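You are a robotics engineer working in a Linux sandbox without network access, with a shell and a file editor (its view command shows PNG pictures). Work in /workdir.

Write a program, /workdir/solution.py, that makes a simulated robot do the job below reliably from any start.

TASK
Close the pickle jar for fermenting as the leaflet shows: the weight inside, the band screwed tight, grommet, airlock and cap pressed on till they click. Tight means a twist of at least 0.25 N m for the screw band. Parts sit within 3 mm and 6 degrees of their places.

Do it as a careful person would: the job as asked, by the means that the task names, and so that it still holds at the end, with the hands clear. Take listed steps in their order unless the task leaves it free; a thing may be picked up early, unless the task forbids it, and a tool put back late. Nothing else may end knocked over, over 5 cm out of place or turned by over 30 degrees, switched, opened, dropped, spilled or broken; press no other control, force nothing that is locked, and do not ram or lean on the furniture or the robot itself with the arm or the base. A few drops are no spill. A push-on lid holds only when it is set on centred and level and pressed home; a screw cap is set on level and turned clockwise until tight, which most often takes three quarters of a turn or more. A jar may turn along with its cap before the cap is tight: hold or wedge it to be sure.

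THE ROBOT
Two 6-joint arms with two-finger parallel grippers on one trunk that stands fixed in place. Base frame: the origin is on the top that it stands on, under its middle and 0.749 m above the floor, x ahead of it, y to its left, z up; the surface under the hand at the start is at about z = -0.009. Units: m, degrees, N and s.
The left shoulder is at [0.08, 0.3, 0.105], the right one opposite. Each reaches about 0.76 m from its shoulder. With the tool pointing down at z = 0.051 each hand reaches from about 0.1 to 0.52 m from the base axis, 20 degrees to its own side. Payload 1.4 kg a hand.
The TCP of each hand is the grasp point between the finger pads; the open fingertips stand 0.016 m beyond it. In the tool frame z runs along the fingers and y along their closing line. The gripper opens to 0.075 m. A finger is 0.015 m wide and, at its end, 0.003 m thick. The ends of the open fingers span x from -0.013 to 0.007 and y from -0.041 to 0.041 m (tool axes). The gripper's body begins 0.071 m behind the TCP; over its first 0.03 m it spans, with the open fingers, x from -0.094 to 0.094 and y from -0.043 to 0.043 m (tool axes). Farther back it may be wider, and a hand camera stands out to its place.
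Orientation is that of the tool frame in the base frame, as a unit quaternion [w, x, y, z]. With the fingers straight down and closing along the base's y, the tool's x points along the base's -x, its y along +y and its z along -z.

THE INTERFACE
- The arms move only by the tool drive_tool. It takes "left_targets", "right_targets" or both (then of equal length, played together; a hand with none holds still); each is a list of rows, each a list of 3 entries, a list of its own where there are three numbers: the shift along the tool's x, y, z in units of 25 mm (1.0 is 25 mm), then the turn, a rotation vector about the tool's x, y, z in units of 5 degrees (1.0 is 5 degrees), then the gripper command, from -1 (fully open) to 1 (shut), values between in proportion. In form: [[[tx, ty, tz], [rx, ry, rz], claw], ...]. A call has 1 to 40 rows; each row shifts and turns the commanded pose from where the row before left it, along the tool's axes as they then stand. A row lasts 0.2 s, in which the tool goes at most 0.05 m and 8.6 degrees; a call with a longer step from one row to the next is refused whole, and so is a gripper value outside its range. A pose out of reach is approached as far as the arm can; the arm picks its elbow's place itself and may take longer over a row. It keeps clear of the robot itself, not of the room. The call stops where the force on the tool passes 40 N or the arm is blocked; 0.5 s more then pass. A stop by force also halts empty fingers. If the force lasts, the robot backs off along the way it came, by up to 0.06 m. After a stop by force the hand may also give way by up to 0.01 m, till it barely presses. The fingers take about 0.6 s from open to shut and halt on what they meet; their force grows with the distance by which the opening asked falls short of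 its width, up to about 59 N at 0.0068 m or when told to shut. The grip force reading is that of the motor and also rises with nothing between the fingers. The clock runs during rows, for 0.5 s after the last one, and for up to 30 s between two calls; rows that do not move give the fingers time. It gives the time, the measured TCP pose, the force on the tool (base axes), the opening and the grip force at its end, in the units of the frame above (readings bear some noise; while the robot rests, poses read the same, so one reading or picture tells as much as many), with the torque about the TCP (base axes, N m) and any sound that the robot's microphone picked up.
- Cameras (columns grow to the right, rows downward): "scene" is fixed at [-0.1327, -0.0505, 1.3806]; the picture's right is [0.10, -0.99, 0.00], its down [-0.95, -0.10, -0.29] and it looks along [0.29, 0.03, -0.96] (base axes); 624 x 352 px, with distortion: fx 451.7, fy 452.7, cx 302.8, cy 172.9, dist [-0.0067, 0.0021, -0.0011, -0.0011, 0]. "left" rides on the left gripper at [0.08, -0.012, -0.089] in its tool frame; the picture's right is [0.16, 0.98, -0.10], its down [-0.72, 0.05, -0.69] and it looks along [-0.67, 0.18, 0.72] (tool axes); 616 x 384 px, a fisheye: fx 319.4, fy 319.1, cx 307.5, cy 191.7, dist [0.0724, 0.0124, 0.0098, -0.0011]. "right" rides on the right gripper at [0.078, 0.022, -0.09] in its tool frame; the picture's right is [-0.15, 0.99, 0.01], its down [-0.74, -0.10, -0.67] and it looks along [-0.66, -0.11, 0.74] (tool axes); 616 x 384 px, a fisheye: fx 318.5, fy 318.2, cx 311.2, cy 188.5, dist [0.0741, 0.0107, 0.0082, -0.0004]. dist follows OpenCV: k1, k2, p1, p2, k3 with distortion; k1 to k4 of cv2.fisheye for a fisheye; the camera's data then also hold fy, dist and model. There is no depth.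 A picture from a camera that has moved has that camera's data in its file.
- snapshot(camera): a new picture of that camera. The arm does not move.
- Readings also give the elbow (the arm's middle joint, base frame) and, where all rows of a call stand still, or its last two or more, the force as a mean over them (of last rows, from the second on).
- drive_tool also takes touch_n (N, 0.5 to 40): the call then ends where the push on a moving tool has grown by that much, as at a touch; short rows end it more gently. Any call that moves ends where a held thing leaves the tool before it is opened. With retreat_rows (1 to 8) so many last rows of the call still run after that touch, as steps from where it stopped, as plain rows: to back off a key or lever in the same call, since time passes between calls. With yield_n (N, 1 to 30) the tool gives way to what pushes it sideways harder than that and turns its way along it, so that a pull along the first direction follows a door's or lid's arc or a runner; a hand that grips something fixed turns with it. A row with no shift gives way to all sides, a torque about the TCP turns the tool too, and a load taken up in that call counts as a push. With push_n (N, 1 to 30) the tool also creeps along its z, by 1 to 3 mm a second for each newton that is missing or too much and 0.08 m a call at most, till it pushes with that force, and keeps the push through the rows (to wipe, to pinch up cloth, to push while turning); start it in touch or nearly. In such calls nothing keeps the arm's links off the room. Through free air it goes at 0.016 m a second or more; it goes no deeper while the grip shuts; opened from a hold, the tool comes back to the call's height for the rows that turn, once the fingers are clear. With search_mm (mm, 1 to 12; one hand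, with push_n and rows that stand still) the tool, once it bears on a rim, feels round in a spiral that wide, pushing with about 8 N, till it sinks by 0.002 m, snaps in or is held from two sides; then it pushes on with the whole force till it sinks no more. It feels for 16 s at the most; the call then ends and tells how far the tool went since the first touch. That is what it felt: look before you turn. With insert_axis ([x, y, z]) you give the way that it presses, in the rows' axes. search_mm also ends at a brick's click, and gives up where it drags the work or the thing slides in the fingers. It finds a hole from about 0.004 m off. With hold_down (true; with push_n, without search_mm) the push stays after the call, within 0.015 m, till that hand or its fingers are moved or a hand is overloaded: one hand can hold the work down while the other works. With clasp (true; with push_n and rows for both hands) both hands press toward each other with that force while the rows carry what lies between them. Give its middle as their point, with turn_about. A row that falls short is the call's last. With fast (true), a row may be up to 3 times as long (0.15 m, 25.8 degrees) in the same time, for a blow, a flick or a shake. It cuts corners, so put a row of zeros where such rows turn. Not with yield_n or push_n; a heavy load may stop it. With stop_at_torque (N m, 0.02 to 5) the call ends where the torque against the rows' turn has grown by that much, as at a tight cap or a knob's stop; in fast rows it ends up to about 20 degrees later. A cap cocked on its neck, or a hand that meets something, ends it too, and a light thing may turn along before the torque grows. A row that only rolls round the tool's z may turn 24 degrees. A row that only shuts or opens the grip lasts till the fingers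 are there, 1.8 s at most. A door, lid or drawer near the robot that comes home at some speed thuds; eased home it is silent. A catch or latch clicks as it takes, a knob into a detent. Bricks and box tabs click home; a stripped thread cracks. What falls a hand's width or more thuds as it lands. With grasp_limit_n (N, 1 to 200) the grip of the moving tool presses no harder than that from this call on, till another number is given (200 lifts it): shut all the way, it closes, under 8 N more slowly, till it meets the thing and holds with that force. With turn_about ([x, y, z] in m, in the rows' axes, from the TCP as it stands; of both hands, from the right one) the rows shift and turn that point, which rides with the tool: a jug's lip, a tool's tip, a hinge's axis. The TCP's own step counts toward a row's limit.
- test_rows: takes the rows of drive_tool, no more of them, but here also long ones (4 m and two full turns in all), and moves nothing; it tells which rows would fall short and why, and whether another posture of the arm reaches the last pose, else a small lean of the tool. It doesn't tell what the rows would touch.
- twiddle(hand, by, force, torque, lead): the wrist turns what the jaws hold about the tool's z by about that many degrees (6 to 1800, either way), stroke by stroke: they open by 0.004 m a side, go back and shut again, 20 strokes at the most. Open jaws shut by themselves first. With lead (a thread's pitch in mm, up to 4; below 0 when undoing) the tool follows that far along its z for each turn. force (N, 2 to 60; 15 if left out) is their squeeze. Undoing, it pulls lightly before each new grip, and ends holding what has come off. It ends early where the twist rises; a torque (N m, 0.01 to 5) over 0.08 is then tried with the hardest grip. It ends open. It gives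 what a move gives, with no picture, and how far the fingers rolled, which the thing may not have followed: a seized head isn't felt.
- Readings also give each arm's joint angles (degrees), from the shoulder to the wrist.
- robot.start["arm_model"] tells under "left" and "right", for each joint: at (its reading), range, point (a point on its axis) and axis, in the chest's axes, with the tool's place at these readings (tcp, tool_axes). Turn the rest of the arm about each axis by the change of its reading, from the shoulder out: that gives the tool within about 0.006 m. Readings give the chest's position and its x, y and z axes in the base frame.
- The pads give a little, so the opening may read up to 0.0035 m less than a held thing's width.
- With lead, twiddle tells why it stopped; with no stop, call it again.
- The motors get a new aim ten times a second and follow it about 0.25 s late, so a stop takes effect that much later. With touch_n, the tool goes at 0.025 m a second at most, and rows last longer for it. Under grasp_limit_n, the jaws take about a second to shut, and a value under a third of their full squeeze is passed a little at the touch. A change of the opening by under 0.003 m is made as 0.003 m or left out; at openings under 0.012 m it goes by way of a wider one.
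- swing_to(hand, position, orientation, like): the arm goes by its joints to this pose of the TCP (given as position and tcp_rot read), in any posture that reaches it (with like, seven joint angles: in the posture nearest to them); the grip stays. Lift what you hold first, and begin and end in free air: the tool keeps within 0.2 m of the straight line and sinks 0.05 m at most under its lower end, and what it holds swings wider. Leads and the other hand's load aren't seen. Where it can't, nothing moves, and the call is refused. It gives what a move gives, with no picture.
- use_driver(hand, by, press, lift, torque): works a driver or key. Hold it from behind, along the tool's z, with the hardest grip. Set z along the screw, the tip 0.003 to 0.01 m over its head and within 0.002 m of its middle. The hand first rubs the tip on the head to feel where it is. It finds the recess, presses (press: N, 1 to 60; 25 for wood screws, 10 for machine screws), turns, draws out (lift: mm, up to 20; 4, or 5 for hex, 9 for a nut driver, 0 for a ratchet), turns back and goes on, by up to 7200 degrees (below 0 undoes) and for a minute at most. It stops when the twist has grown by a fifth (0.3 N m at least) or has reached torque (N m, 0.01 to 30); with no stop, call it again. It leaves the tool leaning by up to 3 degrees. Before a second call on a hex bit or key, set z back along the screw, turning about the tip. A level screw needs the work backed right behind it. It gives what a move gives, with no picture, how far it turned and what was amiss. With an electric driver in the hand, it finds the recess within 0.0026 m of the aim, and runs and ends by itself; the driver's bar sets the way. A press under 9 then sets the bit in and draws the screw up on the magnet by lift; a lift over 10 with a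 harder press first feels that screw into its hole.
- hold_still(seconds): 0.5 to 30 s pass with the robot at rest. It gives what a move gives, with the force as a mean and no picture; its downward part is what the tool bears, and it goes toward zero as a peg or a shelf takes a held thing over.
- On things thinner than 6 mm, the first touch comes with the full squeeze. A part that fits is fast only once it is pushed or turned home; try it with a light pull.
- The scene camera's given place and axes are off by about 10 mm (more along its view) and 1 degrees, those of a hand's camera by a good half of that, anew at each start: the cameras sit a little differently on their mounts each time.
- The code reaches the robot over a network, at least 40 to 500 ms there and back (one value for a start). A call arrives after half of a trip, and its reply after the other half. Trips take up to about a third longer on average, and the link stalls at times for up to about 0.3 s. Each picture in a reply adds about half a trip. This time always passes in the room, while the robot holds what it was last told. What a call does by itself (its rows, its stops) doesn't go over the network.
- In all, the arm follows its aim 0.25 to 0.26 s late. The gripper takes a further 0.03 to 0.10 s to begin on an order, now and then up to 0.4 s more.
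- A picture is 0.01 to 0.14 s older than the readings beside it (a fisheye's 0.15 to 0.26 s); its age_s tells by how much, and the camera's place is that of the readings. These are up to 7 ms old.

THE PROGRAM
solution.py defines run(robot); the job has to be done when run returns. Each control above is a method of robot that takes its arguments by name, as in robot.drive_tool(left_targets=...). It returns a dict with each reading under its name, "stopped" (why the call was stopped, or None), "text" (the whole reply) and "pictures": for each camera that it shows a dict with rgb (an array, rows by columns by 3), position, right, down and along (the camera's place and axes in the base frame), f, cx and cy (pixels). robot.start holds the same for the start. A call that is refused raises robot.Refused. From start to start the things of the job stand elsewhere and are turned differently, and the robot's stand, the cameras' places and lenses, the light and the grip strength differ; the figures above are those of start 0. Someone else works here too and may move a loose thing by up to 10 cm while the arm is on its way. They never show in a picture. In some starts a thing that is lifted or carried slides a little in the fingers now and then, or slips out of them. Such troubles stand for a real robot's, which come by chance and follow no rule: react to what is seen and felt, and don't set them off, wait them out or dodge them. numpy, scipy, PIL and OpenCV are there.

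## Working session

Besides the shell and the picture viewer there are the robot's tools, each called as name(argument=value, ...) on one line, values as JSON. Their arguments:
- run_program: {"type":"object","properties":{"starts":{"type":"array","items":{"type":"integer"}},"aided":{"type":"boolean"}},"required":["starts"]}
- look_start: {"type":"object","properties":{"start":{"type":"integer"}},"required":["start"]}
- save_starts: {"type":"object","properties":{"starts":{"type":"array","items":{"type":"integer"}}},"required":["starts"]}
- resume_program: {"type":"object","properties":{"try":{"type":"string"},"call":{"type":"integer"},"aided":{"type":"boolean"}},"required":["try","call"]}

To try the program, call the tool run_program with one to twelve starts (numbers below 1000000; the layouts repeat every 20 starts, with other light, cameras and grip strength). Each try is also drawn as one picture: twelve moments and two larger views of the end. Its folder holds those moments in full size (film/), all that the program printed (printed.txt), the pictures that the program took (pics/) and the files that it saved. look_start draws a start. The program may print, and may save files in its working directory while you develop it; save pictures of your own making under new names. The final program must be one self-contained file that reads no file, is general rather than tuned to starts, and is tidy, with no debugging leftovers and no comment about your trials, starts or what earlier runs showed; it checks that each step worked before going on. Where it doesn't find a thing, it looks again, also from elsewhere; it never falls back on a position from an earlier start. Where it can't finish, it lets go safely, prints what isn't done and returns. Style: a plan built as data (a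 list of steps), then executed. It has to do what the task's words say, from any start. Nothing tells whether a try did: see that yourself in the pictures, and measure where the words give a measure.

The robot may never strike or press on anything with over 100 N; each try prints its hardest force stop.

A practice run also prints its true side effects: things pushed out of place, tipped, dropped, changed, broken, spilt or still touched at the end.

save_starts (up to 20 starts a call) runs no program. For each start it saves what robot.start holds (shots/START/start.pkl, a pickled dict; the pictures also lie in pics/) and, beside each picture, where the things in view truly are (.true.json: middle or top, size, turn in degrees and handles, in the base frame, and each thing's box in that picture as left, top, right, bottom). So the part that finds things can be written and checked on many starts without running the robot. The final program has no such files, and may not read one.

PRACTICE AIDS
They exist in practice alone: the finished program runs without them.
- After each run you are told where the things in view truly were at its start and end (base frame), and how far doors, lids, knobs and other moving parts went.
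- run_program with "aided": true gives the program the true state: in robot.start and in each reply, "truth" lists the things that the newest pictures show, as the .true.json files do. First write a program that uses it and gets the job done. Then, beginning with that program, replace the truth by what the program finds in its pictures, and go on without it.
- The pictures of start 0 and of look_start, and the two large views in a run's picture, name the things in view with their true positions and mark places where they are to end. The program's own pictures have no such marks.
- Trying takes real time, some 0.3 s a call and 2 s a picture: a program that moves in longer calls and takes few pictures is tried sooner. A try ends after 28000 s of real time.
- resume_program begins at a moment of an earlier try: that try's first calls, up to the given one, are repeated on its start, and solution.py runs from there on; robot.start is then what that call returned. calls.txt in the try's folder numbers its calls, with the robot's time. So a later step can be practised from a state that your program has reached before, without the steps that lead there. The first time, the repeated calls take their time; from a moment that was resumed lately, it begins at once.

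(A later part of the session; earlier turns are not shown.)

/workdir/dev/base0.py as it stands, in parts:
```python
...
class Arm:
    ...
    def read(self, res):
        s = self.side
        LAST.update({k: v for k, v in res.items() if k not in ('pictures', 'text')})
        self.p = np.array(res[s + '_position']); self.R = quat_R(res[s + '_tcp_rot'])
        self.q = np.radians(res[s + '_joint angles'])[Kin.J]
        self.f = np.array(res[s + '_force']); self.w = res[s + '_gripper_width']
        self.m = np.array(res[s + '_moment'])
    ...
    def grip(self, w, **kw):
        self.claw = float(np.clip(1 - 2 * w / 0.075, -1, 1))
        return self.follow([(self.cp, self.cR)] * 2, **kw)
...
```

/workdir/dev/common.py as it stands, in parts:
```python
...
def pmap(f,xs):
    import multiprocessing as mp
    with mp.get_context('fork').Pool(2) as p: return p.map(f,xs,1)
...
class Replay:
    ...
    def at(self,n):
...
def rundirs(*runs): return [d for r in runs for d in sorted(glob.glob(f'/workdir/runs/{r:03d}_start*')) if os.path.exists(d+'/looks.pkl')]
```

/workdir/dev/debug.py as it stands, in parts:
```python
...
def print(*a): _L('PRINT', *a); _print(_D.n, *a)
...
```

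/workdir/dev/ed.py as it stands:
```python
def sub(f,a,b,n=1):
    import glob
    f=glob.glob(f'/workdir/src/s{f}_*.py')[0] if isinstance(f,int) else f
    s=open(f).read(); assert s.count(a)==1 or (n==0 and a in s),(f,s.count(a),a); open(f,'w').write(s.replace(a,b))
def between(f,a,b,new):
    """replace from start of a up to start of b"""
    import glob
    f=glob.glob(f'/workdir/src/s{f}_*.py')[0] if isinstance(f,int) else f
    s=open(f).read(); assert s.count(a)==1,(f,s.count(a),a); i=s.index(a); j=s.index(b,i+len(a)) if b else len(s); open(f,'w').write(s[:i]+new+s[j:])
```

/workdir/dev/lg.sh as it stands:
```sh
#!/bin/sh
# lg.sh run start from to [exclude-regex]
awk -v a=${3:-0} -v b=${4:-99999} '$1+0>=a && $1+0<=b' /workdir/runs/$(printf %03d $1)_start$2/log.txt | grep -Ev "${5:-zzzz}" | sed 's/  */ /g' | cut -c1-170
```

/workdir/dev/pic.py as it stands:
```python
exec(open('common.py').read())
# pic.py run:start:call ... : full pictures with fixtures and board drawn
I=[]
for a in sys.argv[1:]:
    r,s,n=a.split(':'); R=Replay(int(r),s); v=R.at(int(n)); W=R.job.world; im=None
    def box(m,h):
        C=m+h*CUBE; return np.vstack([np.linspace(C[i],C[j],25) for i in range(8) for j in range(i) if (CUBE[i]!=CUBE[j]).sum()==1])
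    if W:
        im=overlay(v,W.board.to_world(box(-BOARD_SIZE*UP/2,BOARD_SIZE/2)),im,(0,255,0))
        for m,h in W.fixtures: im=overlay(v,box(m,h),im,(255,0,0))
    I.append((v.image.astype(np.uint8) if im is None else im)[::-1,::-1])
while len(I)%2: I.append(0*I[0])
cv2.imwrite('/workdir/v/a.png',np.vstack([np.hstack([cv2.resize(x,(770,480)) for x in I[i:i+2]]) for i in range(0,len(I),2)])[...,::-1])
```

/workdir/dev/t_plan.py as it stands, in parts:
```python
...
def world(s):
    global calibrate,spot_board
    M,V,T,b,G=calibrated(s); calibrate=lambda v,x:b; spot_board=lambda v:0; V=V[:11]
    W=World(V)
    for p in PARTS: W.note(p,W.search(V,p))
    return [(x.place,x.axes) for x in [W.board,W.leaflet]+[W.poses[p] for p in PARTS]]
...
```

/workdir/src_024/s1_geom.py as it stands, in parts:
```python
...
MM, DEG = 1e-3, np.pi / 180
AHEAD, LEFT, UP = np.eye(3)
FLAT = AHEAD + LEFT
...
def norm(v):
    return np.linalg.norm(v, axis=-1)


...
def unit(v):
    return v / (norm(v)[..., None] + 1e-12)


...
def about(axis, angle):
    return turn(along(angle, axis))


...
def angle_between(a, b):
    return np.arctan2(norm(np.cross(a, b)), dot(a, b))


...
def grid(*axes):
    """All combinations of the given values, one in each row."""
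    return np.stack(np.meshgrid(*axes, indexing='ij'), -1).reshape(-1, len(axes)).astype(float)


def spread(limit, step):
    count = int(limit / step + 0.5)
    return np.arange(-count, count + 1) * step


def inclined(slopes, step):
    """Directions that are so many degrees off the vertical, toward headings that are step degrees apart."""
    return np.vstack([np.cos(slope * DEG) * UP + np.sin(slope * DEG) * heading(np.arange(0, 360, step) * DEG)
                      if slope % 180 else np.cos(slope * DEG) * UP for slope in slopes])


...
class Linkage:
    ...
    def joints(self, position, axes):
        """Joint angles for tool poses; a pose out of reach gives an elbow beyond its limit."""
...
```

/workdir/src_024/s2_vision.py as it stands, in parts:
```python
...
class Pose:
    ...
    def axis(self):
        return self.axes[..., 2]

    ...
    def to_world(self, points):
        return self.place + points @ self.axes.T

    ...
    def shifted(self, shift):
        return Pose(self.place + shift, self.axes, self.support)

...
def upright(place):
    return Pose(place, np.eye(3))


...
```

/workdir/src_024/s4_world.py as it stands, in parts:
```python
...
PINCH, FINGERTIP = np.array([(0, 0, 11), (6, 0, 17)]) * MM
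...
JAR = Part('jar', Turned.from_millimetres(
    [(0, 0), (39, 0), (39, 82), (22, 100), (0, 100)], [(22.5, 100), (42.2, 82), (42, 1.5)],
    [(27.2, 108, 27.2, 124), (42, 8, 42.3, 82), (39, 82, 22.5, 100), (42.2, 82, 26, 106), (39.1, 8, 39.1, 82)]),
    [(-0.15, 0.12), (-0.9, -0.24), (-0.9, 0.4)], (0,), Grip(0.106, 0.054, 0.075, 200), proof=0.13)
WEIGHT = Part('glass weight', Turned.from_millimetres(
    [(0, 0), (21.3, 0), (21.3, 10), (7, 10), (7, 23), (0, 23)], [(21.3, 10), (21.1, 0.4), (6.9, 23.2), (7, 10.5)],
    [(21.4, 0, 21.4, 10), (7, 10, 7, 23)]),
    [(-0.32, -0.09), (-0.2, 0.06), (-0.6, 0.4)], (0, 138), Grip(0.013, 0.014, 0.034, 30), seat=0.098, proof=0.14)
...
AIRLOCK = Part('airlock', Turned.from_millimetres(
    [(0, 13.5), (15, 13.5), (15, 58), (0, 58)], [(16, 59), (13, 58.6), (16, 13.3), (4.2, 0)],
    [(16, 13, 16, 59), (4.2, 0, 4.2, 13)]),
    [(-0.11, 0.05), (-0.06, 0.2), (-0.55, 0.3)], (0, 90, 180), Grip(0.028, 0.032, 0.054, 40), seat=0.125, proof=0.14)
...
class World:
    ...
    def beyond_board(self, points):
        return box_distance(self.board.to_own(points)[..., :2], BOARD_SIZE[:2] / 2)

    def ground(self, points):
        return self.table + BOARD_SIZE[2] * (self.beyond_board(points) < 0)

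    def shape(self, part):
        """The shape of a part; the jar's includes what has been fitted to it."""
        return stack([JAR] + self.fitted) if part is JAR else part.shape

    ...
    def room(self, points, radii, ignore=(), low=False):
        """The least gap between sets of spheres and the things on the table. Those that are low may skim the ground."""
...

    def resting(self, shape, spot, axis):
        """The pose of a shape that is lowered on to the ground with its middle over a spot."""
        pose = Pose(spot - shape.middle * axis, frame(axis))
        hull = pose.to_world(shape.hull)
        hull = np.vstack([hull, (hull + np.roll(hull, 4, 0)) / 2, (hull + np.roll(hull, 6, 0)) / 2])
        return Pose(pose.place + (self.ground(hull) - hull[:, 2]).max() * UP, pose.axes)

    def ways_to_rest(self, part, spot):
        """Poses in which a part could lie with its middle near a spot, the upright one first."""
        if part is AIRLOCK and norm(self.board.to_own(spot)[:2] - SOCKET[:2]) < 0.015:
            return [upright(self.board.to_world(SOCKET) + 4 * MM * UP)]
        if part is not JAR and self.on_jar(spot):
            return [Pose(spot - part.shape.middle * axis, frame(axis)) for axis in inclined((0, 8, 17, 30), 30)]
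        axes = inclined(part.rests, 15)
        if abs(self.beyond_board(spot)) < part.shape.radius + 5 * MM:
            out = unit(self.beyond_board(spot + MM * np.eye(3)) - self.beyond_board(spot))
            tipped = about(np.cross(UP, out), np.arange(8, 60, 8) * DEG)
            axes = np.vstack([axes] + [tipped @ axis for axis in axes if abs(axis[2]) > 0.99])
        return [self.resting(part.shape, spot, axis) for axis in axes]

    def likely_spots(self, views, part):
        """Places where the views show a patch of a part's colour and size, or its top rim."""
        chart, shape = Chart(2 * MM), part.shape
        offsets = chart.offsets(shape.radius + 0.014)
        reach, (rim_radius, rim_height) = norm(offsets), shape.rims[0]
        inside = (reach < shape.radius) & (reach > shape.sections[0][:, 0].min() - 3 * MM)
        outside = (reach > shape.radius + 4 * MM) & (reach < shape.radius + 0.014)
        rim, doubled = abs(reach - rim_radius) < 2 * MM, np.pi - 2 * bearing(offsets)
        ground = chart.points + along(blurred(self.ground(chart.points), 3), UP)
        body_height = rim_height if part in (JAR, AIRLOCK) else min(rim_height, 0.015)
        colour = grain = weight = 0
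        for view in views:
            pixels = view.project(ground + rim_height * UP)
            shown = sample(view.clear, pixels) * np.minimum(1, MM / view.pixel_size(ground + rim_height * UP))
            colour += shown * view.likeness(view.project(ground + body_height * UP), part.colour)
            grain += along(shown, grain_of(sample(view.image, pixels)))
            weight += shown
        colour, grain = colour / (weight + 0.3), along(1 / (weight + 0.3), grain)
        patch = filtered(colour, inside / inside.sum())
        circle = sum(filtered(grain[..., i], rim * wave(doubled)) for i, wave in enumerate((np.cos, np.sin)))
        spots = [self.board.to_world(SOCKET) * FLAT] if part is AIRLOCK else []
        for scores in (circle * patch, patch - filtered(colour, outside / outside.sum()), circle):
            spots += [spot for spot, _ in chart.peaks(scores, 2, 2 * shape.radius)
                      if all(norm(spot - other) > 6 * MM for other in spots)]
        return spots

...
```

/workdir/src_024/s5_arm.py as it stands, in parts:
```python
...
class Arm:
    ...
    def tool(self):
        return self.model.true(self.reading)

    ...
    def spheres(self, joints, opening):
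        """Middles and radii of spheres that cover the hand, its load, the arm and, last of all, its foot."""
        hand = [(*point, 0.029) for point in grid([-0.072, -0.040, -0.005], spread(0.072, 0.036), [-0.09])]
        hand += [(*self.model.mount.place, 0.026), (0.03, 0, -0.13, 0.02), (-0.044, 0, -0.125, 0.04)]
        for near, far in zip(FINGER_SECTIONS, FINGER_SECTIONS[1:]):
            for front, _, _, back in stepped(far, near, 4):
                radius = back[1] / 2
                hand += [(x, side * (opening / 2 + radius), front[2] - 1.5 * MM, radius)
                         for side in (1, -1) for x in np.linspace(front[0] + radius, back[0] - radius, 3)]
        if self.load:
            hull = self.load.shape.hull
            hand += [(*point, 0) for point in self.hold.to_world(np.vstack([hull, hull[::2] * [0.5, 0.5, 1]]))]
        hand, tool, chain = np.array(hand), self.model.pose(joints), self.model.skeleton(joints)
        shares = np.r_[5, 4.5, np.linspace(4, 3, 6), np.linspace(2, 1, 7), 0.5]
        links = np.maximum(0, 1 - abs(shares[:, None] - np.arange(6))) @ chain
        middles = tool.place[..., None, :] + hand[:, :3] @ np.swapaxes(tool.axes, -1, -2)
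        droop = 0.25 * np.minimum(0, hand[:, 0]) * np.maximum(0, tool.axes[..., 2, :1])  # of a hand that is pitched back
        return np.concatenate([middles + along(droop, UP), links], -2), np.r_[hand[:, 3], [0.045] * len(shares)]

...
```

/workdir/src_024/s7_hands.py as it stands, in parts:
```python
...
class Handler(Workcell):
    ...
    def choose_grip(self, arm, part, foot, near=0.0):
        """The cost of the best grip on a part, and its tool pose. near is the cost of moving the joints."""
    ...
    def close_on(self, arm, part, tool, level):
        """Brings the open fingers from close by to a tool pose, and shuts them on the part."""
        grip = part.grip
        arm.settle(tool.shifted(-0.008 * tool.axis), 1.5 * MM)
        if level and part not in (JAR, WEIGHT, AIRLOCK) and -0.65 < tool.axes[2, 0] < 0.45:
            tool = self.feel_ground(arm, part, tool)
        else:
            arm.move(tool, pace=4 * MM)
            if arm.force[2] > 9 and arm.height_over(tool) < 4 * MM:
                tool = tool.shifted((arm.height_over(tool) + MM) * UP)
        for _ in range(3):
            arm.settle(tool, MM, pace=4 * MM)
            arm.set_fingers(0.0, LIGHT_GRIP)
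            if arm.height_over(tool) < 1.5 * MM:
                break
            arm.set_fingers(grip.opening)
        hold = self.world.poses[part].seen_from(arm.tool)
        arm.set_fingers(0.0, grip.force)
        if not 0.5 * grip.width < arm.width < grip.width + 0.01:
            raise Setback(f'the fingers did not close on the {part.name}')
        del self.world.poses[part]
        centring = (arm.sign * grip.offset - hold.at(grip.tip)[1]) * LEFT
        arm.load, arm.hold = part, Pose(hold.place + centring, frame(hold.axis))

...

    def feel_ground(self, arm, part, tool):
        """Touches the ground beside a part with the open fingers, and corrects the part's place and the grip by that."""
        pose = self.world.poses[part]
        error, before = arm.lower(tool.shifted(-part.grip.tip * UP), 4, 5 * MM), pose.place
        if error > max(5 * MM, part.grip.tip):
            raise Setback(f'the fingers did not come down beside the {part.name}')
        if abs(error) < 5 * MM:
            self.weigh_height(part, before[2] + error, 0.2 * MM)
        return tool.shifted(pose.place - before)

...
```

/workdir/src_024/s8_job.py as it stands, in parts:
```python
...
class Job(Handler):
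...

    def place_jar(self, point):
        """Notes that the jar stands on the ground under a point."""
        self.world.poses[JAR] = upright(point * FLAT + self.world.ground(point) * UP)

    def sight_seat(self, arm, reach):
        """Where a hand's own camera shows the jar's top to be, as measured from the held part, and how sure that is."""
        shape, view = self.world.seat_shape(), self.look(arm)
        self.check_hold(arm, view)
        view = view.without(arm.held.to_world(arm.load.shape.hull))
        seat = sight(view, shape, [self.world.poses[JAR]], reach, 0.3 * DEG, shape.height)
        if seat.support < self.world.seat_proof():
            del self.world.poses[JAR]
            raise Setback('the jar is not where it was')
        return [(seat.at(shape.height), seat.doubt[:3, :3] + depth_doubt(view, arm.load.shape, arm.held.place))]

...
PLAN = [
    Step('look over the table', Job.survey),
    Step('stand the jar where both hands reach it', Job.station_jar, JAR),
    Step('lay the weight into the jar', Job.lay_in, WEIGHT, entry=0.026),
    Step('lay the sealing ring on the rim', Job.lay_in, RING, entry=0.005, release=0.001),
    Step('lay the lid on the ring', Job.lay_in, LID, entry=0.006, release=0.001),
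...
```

View /workdir/v/a.png

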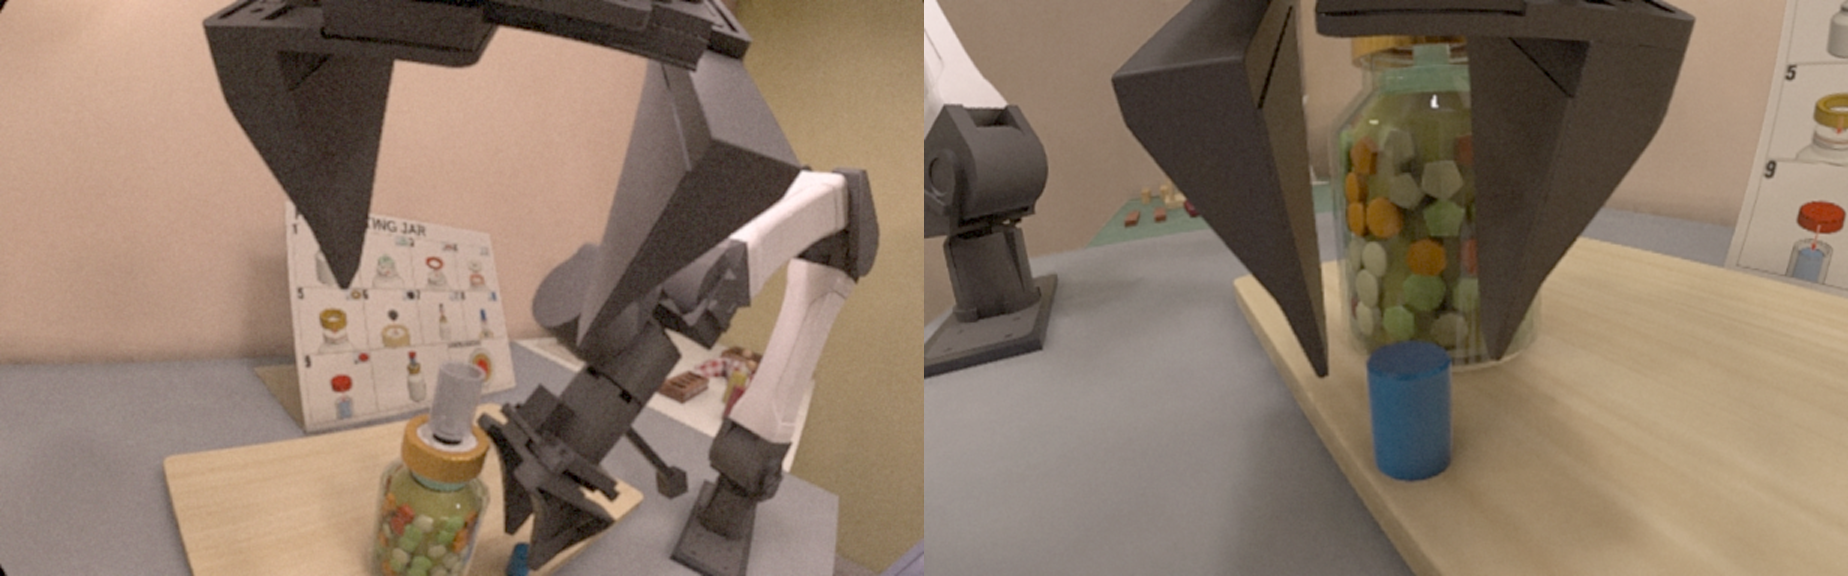

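```bash
cd /workdir/dev && X='^ *[0-9]+ +[lr] n[0-9]|sight |blend|lower \(|grip |watch|twist'; echo ---93; ./lg.sh 24 93 470 580 "$X"; echo ---82; ./lg.sh 24 82 362 380 "sight |blend|lower|grip"; echo ---84; ./lg.sh 24 84 405 480 "$X"
```

```text
---93
 475 ! drive_tool {'stopped': 'stopped in row 25 (left hand): the torque grew by the amount asked; the commanded pose is now the measured one'}
 487 let_go
 492 inspect
 495 like 0.84
 497 like 0.85
 497 INSPECT screw band True me(0.5 -0.6 1.1) t0.4 T(0 0 1) t0 y-134/-141
 497 === press the grommet into the lid t=894.2
 497 present
 497 take
 500 note grommet True s0.54 (366 287 17) t1.3 T(380 284 14) t0
 500 weigh 7.4 -> (368.5 287.4 8.0)
 509 LOWERED 0.0 
 509 weigh 8.1 -> (368.4 287.4 8.1)
 518 hold grommet (0.1 -0.0 0.2) ax(-21.4 -0.0)
 520 hold grommet (0.1 -0.0 0.2) ax(-21.4 -0.0)
 520 SEAT grommet own mid(-2.2 1.3 27.1) t0.9 T(-1 0 29) t1
 526 hold grommet (-0.5 -0.3 -0.3) ax(-21.7 0.0)
 526 SEAT grommet own mid(0.5 0.1 13.7) t0.2 T(1 -1 14) t0
 527 SEAT grommet side none t0.2 T(1 -1 14) t0
 527 PRESENTED grommet l p22 me(0.1 0.6 14.5) T(1 -1 14) t0
 537 LOWERED 3.3 T(1 0 5) t12
 538 hold grommet (1.4 -0.4 -0.7) ax(-6.5 -0.0)
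 538 PRINT Setback: the grommet has tipped in the fingers.
 538 recover
 539 present
 539 set_down
 548 LOWERED -0.0 T(442 296 -1) t0
 548 let_go
 552 take
 555 note grommet True s0.59 (432 300 0) t2.8 T(442 296 -1) t0
 555 weigh -7.6 -> (432.6 300.1 -7.4)
 564 LOWERED 0.6 
 564 weigh -6.9 -> (432.1 300.1 -6.9)
 573 hold grommet (-0.2 0.0 0.3) ax(-21.4 0.1)
 575 hold grommet (-0.2 0.0 0.3) ax(-21.4 0.1)
 575 SEAT grommet own mid(0.8 -0.6 31.1) t1.3 T(1 -1 33) t1
 580 hold grommet (-0.2 -0.4 0.2) ax(-20.6 0.1)
 580 SEAT grommet own mid(0.8 -0.2 12.0) t0.7 T(1 0 13) t0
---82
 362 r n5 (300 -198 22) e(1.8 -4.8 -0.6) F(0 1 -2) Mz0.02 w41.9 T(304 -195 2) t0
 363 r n3 (299 -197 24) e(2.0 -4.4 0.5) F(-0 -0 -1) Mz-0.02 w41.9 T(304 -195 2) t0
 364 r n3 (298 -197 22) e(1.5 -3.9 -0.1) F(1 0 1) Mz-0.03 w41.9 T(304 -195 2) t0
 365 r n2 (299 -197 23) e(2.0 -3.7 0.1) F(-0 -0 -0) Mz0.06 w16.5 T(304 -195 2) t0
 366 r n2 (299 -197 23) e(2.0 -3.7 0.1) F(1 0 -0) Mz0.01 w16.5 T(304 -195 2) t0
 367 r n5 (299 -197 34) e(2.6 -4.7 -1.8) F(-0 0 -2) Mz0.03 w16.5 T(304 -195 13) t0
 368 r n4 (299 -197 51) e(2.5 -4.7 -1.3) F(0 0 -2) Mz-0.02 w16.5 T(304 -195 30) t0
 369 hold grommet (0.6 0.0 -0.4) ax(-11.8 0.3)
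 370 r n19 (269 12 193) e(1.6 -4.3 0.4) F(-2 -3 -3) Mz0.01 w16.5 me(1.7 -4.3 31.4) t1.4 T(18 -20 32) t1
 371 hold grommet (0.6 0.0 -0.4) ax(-11.8 0.3)
 371 PRINT Setback: the jar is not where it was.
 371 recover
 371 present
 371 find
 374 note jar False s0.19 (251 34 75) t0.3 T(257 34 72) t0
 375 l n35 (145 119 153) e(0.9 0.7 0.8) F(-0 -0 2) Mz0.02 w75.0 T(18 -20 32) t1
 375 watch left True q(-76 134 -118 24 19 -23) d0.27
 376 note jar False s0.16 (250 34 76) t0.4 T(257 34 72) t0
 378 l n43 (332 323 293) e(-1.0 -1.5 1.2) F(-1 0 -0) Mz-0.01 w0.0 T(18 -20 32) t1
 380 r n30 (207 -456 270) e(-0.1 -2.9 -1.8) F(1 -1 3) Mz-0.02 w16.5 T(217 -459 251) t21
---84
 409 ! drive_tool {'heard': 'snap'}
 409 LOWERED -2.2 T(-1 -1 1) t1
 409 let_go
 412 === put the float into the airlock t=789.3
 412 present
 412 take
 412 rearrange
 412 take
 412 recover
 412 present
 412 find
 415 note airlock float False s0.27 (-22 -106 8) t90.8 T(-17 -112 4) t89
 417 note airlock float True s0.45 (-21 -107 3) t92.6 T(-17 -112 4) t89
 417 take
 417 rearrange
 417 take
 420 note airlock float True s0.49 (-22 -108 3) t90.6 T(-17 -112 4) t89
 422 note airlock float True s0.52 (-22 -109 3) t89.7 T(-17 -112 4) t89
 434 hold airlock float (0.2 -0.7 3.7) ax(-55.1 0.1)
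 434 set_down
 444 LOWERED -1.4 T(393 -6 27) t32
 444 let_go
 447 take
 450 note airlock float True s0.73 (388 -14 25) t2.6 T(390 -18 23) t0
 450 weigh 8.7 -> (388.5 -15.8 9.2)
 452 note airlock float True s0.69 (388 -14 23) t1.4 T(390 -18 23) t0
 452 weigh 8.7 -> (388.1 -14.2 8.7)
 465 LOWERED 0.8 
 465 weigh 9.5 -> (387.7 -13.6 9.5)
 473 hold airlock float (-2.2 0.5 2.2) ax(-22.4 0.4)
 475 hold airlock float (-2.5 0.0 1.8) ax(-22.8 0.4)
 475 SEAT airlock float own mid(0.6 5.9 61.9) t0.1 T(0 6 63) t2
```

```bash
cd /workdir/dev && cat > e.py <<'E'
from ed import *
sub(5,"""        hand += [(*self.model.mount.place, 0.026)""","""        hand += [(*point, 0.016) for point in grid([-0.083, -0.066], spread(0.051, 0.017), [-0.06])]
        hand += [(*self.model.mount.place, 0.026)""")
sub(4,"""    def resting(self, shape, spot, axis):""","""    def standing(self, point):
        \"\"\"The pose of what stands upright on the ground under a point.\"\"\"
        return upright(point * FLAT + self.ground(point) * UP)

    def resting(self, shape, spot, axis):""")
between(4,"        axes = inclined(part.rests, 15)\n","    def likely_spots","""        axes = inclined(part.rests, 15)
        if abs(self.beyond_board(spot)) < part.shape.radius + 5 * MM:
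            out = unit(self.beyond_board(spot + MM * np.eye(3)) - self.beyond_board(spot))
            tipped = about(np.cross(UP, out), np.arange(0, 60, 8) * DEG)
            axes = np.vstack([axes] + [tipped @ axis for axis in axes if abs(axis[2]) > 0.99])
        return [self.standing(spot)] + [self.resting(part.shape, spot, axis) for axis in axes[1:]]

""")
between(8,"    def place_jar(self, point):","    def sight_seat","""    def place_jar(self, point):
        self.world.poses[JAR] = self.world.standing(point)

""")
sub(7,"""        if level and part not in (JAR, WEIGHT, AIRLOCK) and -0.65 < tool.axes[2, 0] < 0.45:
            tool""","""        if level and part not in (JAR, WEIGHT, AIRLOCK) and self.can_touch_ground(arm, part, tool):
            tool""")
sub(7,"""    def feel_ground(self, arm, part, tool):""","""    def can_touch_ground(self, arm, part, tool):
        lowered = arm.model.joints(tool.shifted(-part.grip.tip * UP))
        return -0.65 < tool.axes[2, 0] < 0.45 and self.room(arm, lowered[None], ignore=[part], low=True) > MM

    def feel_ground(self, arm, part, tool):""")
E
python e.py; grep -n "def inclined" -A8 ../src/s1_geom.py; cat t_plan.py; cat > t21.py <<'E'
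exec(open('common.py').read())
def one(d):
    R=Replay(d); J=R.job; out=[]
    for L in R.looks:
        if L['caller']!='examine': continue
        v=R.at(L); a=v.arm; W=J.world
        p=min(W.poses,key=lambda p:norm(W.poses[p].at(p.grip.height)-a.tool.to_world(PINCH+.045*UP)))
        if p in (JAR,WEIGHT,AIRLOCK): continue
        W.poses[p]=W.standing(W.poses[p].place); st=[s for s in PLAN if s.part is p][0]
        c,t=J.choose_grip(a,p,W.poses[JAR].at(st.clearance),near=2)
        if t is None or not np.isfinite(c): continue
        lo=a.model.joints(t.shifted(-p.grip.tip*UP))
        out.append(f"{p.name.split()[-1][:4]} p{angle_between(t.axis,-UP)/DEG:.0f} {J.room(a,lo[None],ignore=[p],low=True)[0]*1e3:.1f}")
    print(R.name,' | '.join(out),flush=True)
pmap(one,rundirs(24))
E
python t21.py
```

```text
97:def inclined(slopes, step):
98-    """Directions that are so many degrees off the vertical, toward headings that are step degrees apart."""
99-    return np.vstack([np.cos(slope * DEG) * UP + np.sin(slope * DEG) * heading(np.arange(0, 360, step) * DEG)
100-                      if slope % 180 else np.cos(slope * DEG) * UP for slope in slopes])
101-
102-
103-def box_distance(points, half):
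104-    """Signed distance to a box around the origin."""
105-    beyond = abs(points) - half
exec(open('common.py').read())
class Fake:
    class Refused(Exception): pass
def world(s):
    global calibrate,spot_board
    M,V,T,b,G=calibrated(s); calibrate=lambda v,x:b; spot_board=lambda v:0; V=V[:11]
    W=World(V)
    for p in PARTS: W.note(p,W.search(V,p))
    return [(x.place,x.axes) for x in [W.board,W.leaflet]+[W.poses[p] for p in PARTS]]
def job(s):
    r=Fake(); r.start=survey_log(s)[0]; J=Job(r); E=pickle.load(open('cal.pkl','rb'))[s][0]
    for a in J.arms: a.model.errors=E[a.side]; a.reading=Pose(*a.model.linkage.pose(a.posture(PARKED)))
    W=J.world=World.__new__(World); W.board,W.leaflet,*P=[Pose(*x) for x in pickle.load(open('worlds.pkl','rb'))[s]]; W.table=W.board.place[2]-.015; W.fixtures=[(a.model.stand.to_world(a.model.linkage.base), FOOT_PLATE) for a in J.arms]+list(MAST); W.poses=dict(zip(PARTS,P)); W.fitted=[]
    return J
def one(s):
    J=job(s); W=J.world; t0=time.time(); out=[f'{s}']
    def take(p,foot=None):
        c,tool,a=min(((*J.choose_grip(a,p,foot),a) for a in J.arms),key=lambda x:x[0]); nm=p.name.split()[-1][:2]
        if c>(HOPELESS if foot is None else min(16,J.fetch_cost(p,foot))): out.append(nm+':NONE'); return None
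        o=J.other(a); J.park=lambda x,p=PARKED: setattr(x,"reading",Pose(*x.model.linkage.pose(x.posture(p)))); J.park(a); J.make_way(a,a.model.joints(tool))
        q=a.model.joints(tool); ok=J.route(a,a.model.joints(a.within_reach(tool.shifted(-.045*tool.axis)))) is not None
        h=W.poses.pop(p).seen_from(tool); a.load=p; a.hold=Pose(h.place,frame(h.axis)); a.width=p.grip.width
        out.append(f"{nm}:{a.side[0]}{np.arctan2(-h.axis[0],-h.axis[2])/DEG:.0f}"+(f'/c{c:.0f}' if c>7 else '')+('' if ok else '!ROUTE')); return a
    J.take=take; J.berth=float(os.environ.get("B",J.berth)); J.travel=lambda a,g: J.route(a,g) is None and out.append('!ROUTE2')
    for a in J.arms: a.settle=a.lower=lambda *x:0
    def let_go(a,t):
        P=t.carrying(a.hold); out.append(f'->{(P.place[:2]*100).round()}t{angle_between(P.axis,UP)/DEG:.0f}'.replace('.','')); W.poses[a.load]=W.resting(a.load.shape,P.at(a.load.shape.middle),UP if P.axis[2]>.9 else unit(P.axis*FLAT)); a.load=None
    J.let_go=let_go; J.examine=lambda *a:True
    try:
        out.append(str((W.poses[JAR].place[:2]*100).round()).replace('.','')); J.station_jar()
        for st in PLAN[2:]:
            a=J.fetch(st.part,W.poses[JAR].at(st.part.seat+st.entry+.006)); a.load=None; W.fitted.append(st.part)
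    except Setback as e: out.append('SETBACK '+str(e))
    print(*out,'%.0fs'%(time.time()-t0),flush=True)
if __name__=='__main__':
    if not os.path.exists('worlds.pkl'): pickle.dump(pmap(world,range(20)),open('worlds.pkl','wb'))
    pmap(one,[int(a) for a in sys.argv[1:]] or range(20))
024:82 ring p10 11.3 | lid p10 11.3 | grom p12 4.1 | grom p12 10.9 | floa p38 1.9 | cap p22 9.2
024:80 ring p10 11.3 | lid p10 11.3 | band p10 10.0 | grom p10 3.4 | grom p34 -6.1 | grom p10 3.0 | floa p28 1.7 | cap p18 9.8
024:84 ring p10 11.1 | lid p10 9.0 | band p12 10.9 | grom p10 11.3 | floa p26 2.5 | floa p24 -8.7 | floa p22 9.2 | floa p22 9.0 | cap p22 9.2
024:85 ring p10 11.3 | lid p12 10.9 | band p36 7.6 | grom p30 8.2 | floa p24 4.4 | cap p22 9.2
024:86 ring p12 10.6 | lid p36 7.6 | grom p14 10.5 | floa p26 3.7 | cap p24 8.9
024:87 ring p10 11.3 | lid p10 11.2 | band p36 7.6 | grom p10 11.3 | floa p28 2.5 | floa p32 1.8
024:90 ring p16 10.2 | lid p10 11.3 | band p10 11.3 | grom p32 7.9 | floa p24 8.9 | cap p22 9.2
024:91 ring p10 11.3 | lid p10 11.3 | band p10 11.3 | grom p10 11.3 | floa p26 1.0 | cap p20 9.5
024:93 ring p20 9.5 | lid p10 11.3 | band p20 9.5 | grom p22 9.2 | grom p22 7.7 | floa p32 2.4 | cap p14 10.5
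024:94 ring p10 11.3 | lid p12 10.9 | lid p12 10.9 | band p34 7.7 | grom p12 10.9 | floa p24 8.9 | cap p22 9.2
024:97 ring p14 3.7 | lid p10 11.3 | band p14 10.5 | grom p10 11.3 | floa p24 -0.1 | cap p20 9.5
024:95 ring p14 10.5 | lid p10 11.3 | band p12 10.9 | grom p14 10.2 | floa p36 2.0 | floa p36 2.0 | floa p38 1.6 | floa p36 1.7 | cap p22 9.2
```

```bash
cd /workdir/dev && timeout 570 python t_plan.py
```

```text
1 [31 10] ja:l10 ->[25  6]t0 we:l10 ri:l10 li:l10 ba:l10 gr:l10 ai:l16 fl:r26 ca:r24 36s
0 [30 16] we:NONE we:l-5 ->[23 -3]t0 we:l10 ri:l10 li:l10 ba:l10 gr:l10 ai:l12 fl:l28 ca:l18 39s
2 [35  4] ja:l10 ->[28  5]t0 we:l10 ri:l10 li:l10 ba:l38/c9 gr:r16 ai:r20 fl:r28 ca:r24 28s
3 [20 13] ja:l10 ->[26  7]t0 we:l12 ri:l10 li:r16 ba:l10 gr:l10 ai:r22 fl:r28 ca:r24 39s
4 [15  6] ja:l10 ->[24  2]t0 we:l10 ri:l10 li:r12 ba:l12 gr:l10 ai:r16 fl:NONE fl:r75/c18 ->[39 -1]t25 fl:r24 ca:r20 41s
5 [34  7] ja:l12 ->[31  2]t0 we:l12 ri:l10 li:NONE li:l-25 ->[25 18]t5 li:l12 ba:l28 gr:l12 ai:r20 fl:l24 ca:r24 44s
6 [41  5] ja:l20 ->[33 12]t0 we:l14 ri:l12 li:r36 ba:l14 gr:l14 ai:l20 fl:l26 ca:l26 34s
7 [41 19] ja:l10 ->[24  0]t0 we:r18 ri:l10 li:NONE li:l-30 ->[26 14]t5 li:l10 ba:r36 gr:l10 ai:l16 fl:r24 ca:r20 48s
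8 [ 30 -18] ja:r28 ->[25 18]t0 we:l10 ri:l10 li:l14 ba:l10 gr:l10 ai:l24 fl:l24 ca:l34 37s
9 [18 18] ja:l10 ->[27  8]t0 we:l12 ri:r16 li:l10 ba:l12 gr:l12 ai:r22 fl:r28 ca:r26 37s
10 [22  4] we:NONE we:l-0 ->[44 30]t0 we:l10 ri:r16 li:l10 ba:l10 gr:l10 ai:r18 fl:r26 ca:r22 46s
11 [ 23 -18] ja:r20 ->[25 11]t0 we:l10 ri:l10 li:l10 ba:l10 gr:l10 ai:l16 fl:l24 ca:l20 39s
12 [30 -9] ja:r12 ->[28 -4]t0 we:l18 ri:l14 li:l14 ba:l16 gr:l16 ai:r18 fl:r26 ca:r22 33s
13 [28 16] ja:l22 ->[ 29 -13]t0 we:r10 ri:l22 li:NONE li:l-10 ->[36 19]t0 li:l22 ba:l24 gr:l24 ai:r10 fl:r28 ca:r14 40s
14 [28  7] ja:l10 ->[29  0]t0 we:r36 ri:l10 li:l12 ba:l32 gr:r12 ai:r20 fl:r24 ca:r22 42s
15 [ 27 -15] ja:r14 ->[28  4]t0 we:l12 ri:l18 li:l10 ba:l12 gr:r14 ai:r20 fl:r28 ca:r22 36s
16 [40  4] ja:l18 ->[31  0]t0 we:r38 ri:l14 li:l16 ba:l16 gr:r16 ai:r24 fl:l28 ca:r24 28s
17 [28 -4] ja:r10 ->[28  0]t0 we:r12 ri:l12 li:r12 ba:l14 gr:r12 ai:r18 fl:r24 ca:r22 34s
18 [44 13] ja:l18 ->[25 -9]t0 we:l20 ri:r10 li:r10 ba:l20 gr:r10 ai:r14 fl:r24 ca:r20 36s
19 [20 -5] ja:r10 ->[21 -3]t0 we:l12 ri:l10 li:l12 ba:l12 gr:l12 ai:r16 fl:l26 ca:r20 32s
```

```bash
cd /workdir/dev && python t_find.py 22:77 24:82
```

```text
022:77 52:54 3 airlock s0.20 e15 t85/90 [ 418. -203.   26.]
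022:77 52:64 8 airlock s0.18 e1 t91/90 [ 418. -203.   26.]
024:82 372:374 3 jar s0.19 e3 t0/0 [254.  34.  73.]
022:77 52:75 13 airlock s0.03 e392 t0/90 [ 418. -203.   26.]
022:77 432:434 3 airlock s0.11 e486 t2/90 [ 417. -203.   26.]
024:82 372:376 4 jar s0.16 e4 t0/0 [254.  34.  73.]
022:77 432:445 8 airlock s0.05 e483 t89/90 [ 417. -203.   26.]
022:77 432:456 13 airlock s0.07 e691 t84/90 [ 417. -203.   26.]
022:77 458:460 3 airlock s0.12 e8 t88/90 [ 417. -203.   26.]
022:77 458:470 8 airlock s0.19 e1 t90/90 [ 417. -203.   26.]
022:77 458:481 13 airlock s0.04 e585 t91/90 [ 417. -203.   26.]
022:77 483:485 3 airlock s0.20 e15 t86/90 [ 417. -203.   26.]
022:77 483:495 8 airlock s0.19 e1 t90/90 [ 417. -203.   26.]
024:82 372:390 10 jar s0.19 e2 t0/0 [254.  34.  73.]
022:77 483:506 13 airlock s0.08 e473 t87/90 [ 417. -203.   26.]
022:77 508:510 3 airlock s0.14 e15 t92/90 [ 417. -203.   26.]
022:77 508:520 8 airlock s0.18 e1 t89/90 [ 417. -203.   26.]
022:77 508:531 13 airlock s0.24 e1 t91/90 [ 417. -203.   26.]
024:82 372:392 11 jar s0.19 e20 t0/19 [233.  25.  81.]
024:82 372:394 12 jar s0.16 e19 t0/19 [234.  25.  81.]
```

```bash
cd /workdir/dev && ./lg.sh 24 82 380 432 "sight |blend|lower|hold"; python pic.py 24:82:390 24:82:392 24:82:394 24:82:376
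```

```text
 380 r n30 (207 -456 270) e(-0.1 -2.9 -1.8) F(1 -1 3) Mz-0.02 w16.5 T(217 -459 251) t21
 381 l n11 (275 126 291) e(-0.2 -2.2 0.4) F(0 0 0) Mz0.00 w0.0 T(217 -459 251) t21
 383 l n17 (239 277 210) e(1.0 -0.9 0.0) F(2 -0 2) Mz0.01 w0.0 T(217 -459 251) t21
 385 l n9 (199 162 212) e(0.1 -1.4 -0.7) F(1 -1 2) Mz0.04 w0.0 T(217 -459 251) t21
 387 l n18 (310 193 290) e(-0.8 -0.8 -1.8) F(0 2 -2) Mz-0.03 w0.0 T(217 -459 251) t21
 389 l n28 (209 452 271) e(-0.2 -0.5 0.5) F(1 0 2) Mz-0.04 w0.0 T(217 -459 251) t21
 390 note jar False s0.19 (252 35 75) t0.2 T(257 34 72) t0
 391 l n25 (217 46 155) e(-13.9 -0.2 4.4) F(-3 2 13) Mz-0.08 w74.6 T(217 -459 251) t21
 391 watch left True q(-55 84 -76 4 -3 -9) d0.20
 392 note jar False s0.19 (251 34 76) t0.2 T(237 25 80) t19
 393 l n3 (217 46 155) e(-13.4 0.3 4.2) F(-3 2 10) Mz-0.08 w74.7 T(217 -459 251) t21
 393 watch left True q(-55 84 -76 4 -3 -9) d0.20
 394 note jar True s0.16 (251 34 76) t0.1 T(238 25 80) t19
 394 set_down
 395 r n20 (432 -282 48) e(3.3 -1.8 0.5) F(-3 0 -0) Mz0.03 w16.5 T(437 -280 27) t0
 396 r n4 (430 -284 32) e(1.5 -3.4 1.8) F(1 0 1) Mz-0.01 w16.5 T(435 -281 11) t0
 397 r n3 (428 -281 29) e(1.1 -4.1 0.2) F(1 -0 0) Mz0.04 w16.5 T(433 -281 7) t0
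 398 r n3 (429 -281 27) e(1.5 -4.1 1.5) F(0 -1 1) Mz0.03 w16.5 T(434 -281 6) t0
 399 r n3 (428 -281 25) e(0.6 -4.2 0.7) F(-3 -1 0) Mz0.03 w16.5 T(432 -280 3) t0
 400 r n3 (429 -280 23) e(1.4 -3.9 0.8) F(0 -1 3) Mz0.05 w16.5 T(434 -279 2) t0
 401 r n3 (429 -280 22) e(1.7 -4.0 2.6) F(3 0 8) Mz0.02 w16.5 T(434 -279 2) t0
 401 LOWERED -0.1 T(434 -279 2) t0
 401 let_go
 402 r n3 (429 -280 22) e(1.4 -4.0 2.4) F(3 -0 8) Mz0.04 w16.5 T(434 -279 2) t0
 403 r n3 (429 -280 22) e(1.4 -4.0 2.4) F(3 -0 8) Mz0.03 w16.5 T(434 -279 2) t0
 404 r n3 (429 -280 22) e(1.4 -4.0 2.4) F(2 0 8) Mz0.06 w16.5 T(434 -279 2) t0
 405 r n3 (429 -280 22) e(1.4 -4.0 2.4) F(2 -0 7) Mz0.03 w16.5 T(434 -279 2) t0
 406 r n3 (429 -280 22) e(1.4 -4.0 2.4) F(3 -0 7) Mz0.04 w16.5 T(434 -279 2) t0
 407 r n2 (429 -281 23) e(1.7 -4.5 3.2) F(0 -0 -0) Mz0.04 w31.5 T(434 -279 2) t0
 408 r n5 (430 -280 35) e(2.4 -3.6 -1.5) F(-1 -0 -2) Mz0.03 w31.5 T(434 -279 2) t0
 409 r n5 (424 -280 66) e(2.7 -3.5 -0.8) F(0 -0 -2) Mz0.02 w31.5 T(434 -279 2) t0
 409 take
 409 grip left cost 1.5 q(-54 78 -73 7 -1 0) pitch 10
 409 grip right cost 1.8 q(59 64 -55 3 2 2) pitch 10
 410 r n19 (209 -456 270) e(2.1 -2.8 -1.5) F(-0 0 -1) Mz0.01 w31.5 T(434 -279 2) t0
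 411 l n4 (244 42 182) e(-1.5 0.0 -0.7) F(-3 2 -2) Mz0.02 w74.6 T(434 -279 2) t0
 412 note jar True s0.46 (261 39 73) t0.3 T(264 40 72) t0
 412 weigh 11.1 -> (261.0 39.0 11.2)
 412 grip left cost 2.4 q(-52 77 -73 7 -1 2) pitch 10
 413 l n6 (259 41 144) e(0.3 -0.2 0.8) F(-1 0 2) Mz0.05 w74.6 T(434 -279 2) t0
 414 l n5 (259 41 137) e(-0.3 0.6 1.7) F(-0 -0 2) Mz0.04 w74.6 T(434 -279 2) t0
 415 l n3 (259 41 137) e(-0.3 0.6 1.7) F(-0 -0 2) Mz0.02 w74.6 T(434 -279 2) t0
 416 l n3 (259 41 136) e(-0.6 0.8 2.2) F(-0 0 2) Mz-0.02 w74.6 T(434 -279 2) t0
 417 l n2 (260 40 136) e(-0.4 0.2 1.8) F(-1 1 0) Mz0.01 w61.0 T(434 -279 2) t0
 418 l n2 (260 40 136) e(-0.5 0.3 1.9) F(2 -3 5) Mz-0.03 w60.3 T(434 -279 2) t0
 419 l n5 (259 39 146) e(-0.4 -0.3 -2.3) F(-3 4 -11) Mz-0.01 w60.3 T(264 40 81) t0
 420 l n4 (260 39 162) e(-0.0 -0.9 -2.5) F(-3 4 -10) Mz-0.04 w60.3 T(265 39 97) t0
 421 set_down
 422 l n4 (269 10 157) e(-0.1 -1.4 -3.5) F(-3 5 -11) Mz-0.02 w60.2 T(275 11 92) t1
 423 l n4 (268 12 139) e(-1.3 0.2 -5.2) F(4 -5 -4) Mz0.00 w60.2 T(273 13 73) t1
 424 l n3 (270 11 142) e(-0.4 -0.6 -5.7) F(-0 1 -10) Mz-0.01 w60.3 T(274 11 76) t1
 425 l n3 (269 11 141) e(-0.7 -0.5 -4.0) F(2 -3 -6) Mz-0.01 w60.2 T(274 12 75) t1
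 426 l n3 (270 11 138) e(-0.1 -0.2 -4.2) F(4 -5 -3) Mz0.06 w60.3 T(274 12 72) t1
 427 l n3 (270 11 138) e(-0.1 -0.1 -2.6) F(3 -5 -0) Mz0.01 w60.3 T(274 12 72) t1
 428 l n3 (269 12 137) e(-1.3 0.5 -1.2) F(3 -4 3) Mz0.04 w60.3 T(274 12 72) t1
 429 l n3 (269 12 137) e(-1.1 1.3 0.3) F(2 -3 5) Mz0.00 w60.3 T(273 12 72) t1
 429 LOWERED 1.0 T(273 12 72) t1
 429 let_go
 430 l n2 (270 11 135) e(-0.4 0.6 -1.3) F(2 -3 2) Mz0.03 w63.4 T(434 -279 2) t0
 431 l n6 (271 11 157) e(1.5 -0.6 0.3) F(-3 3 -2) Mz0.06 w63.4 T(434 -279 2) t0
 432 l n5 (266 16 187) e(-0.5 0.2 0.0) F(-3 4 -3) Mz-0.02 w63.4 T(434 -279 2) t0
```

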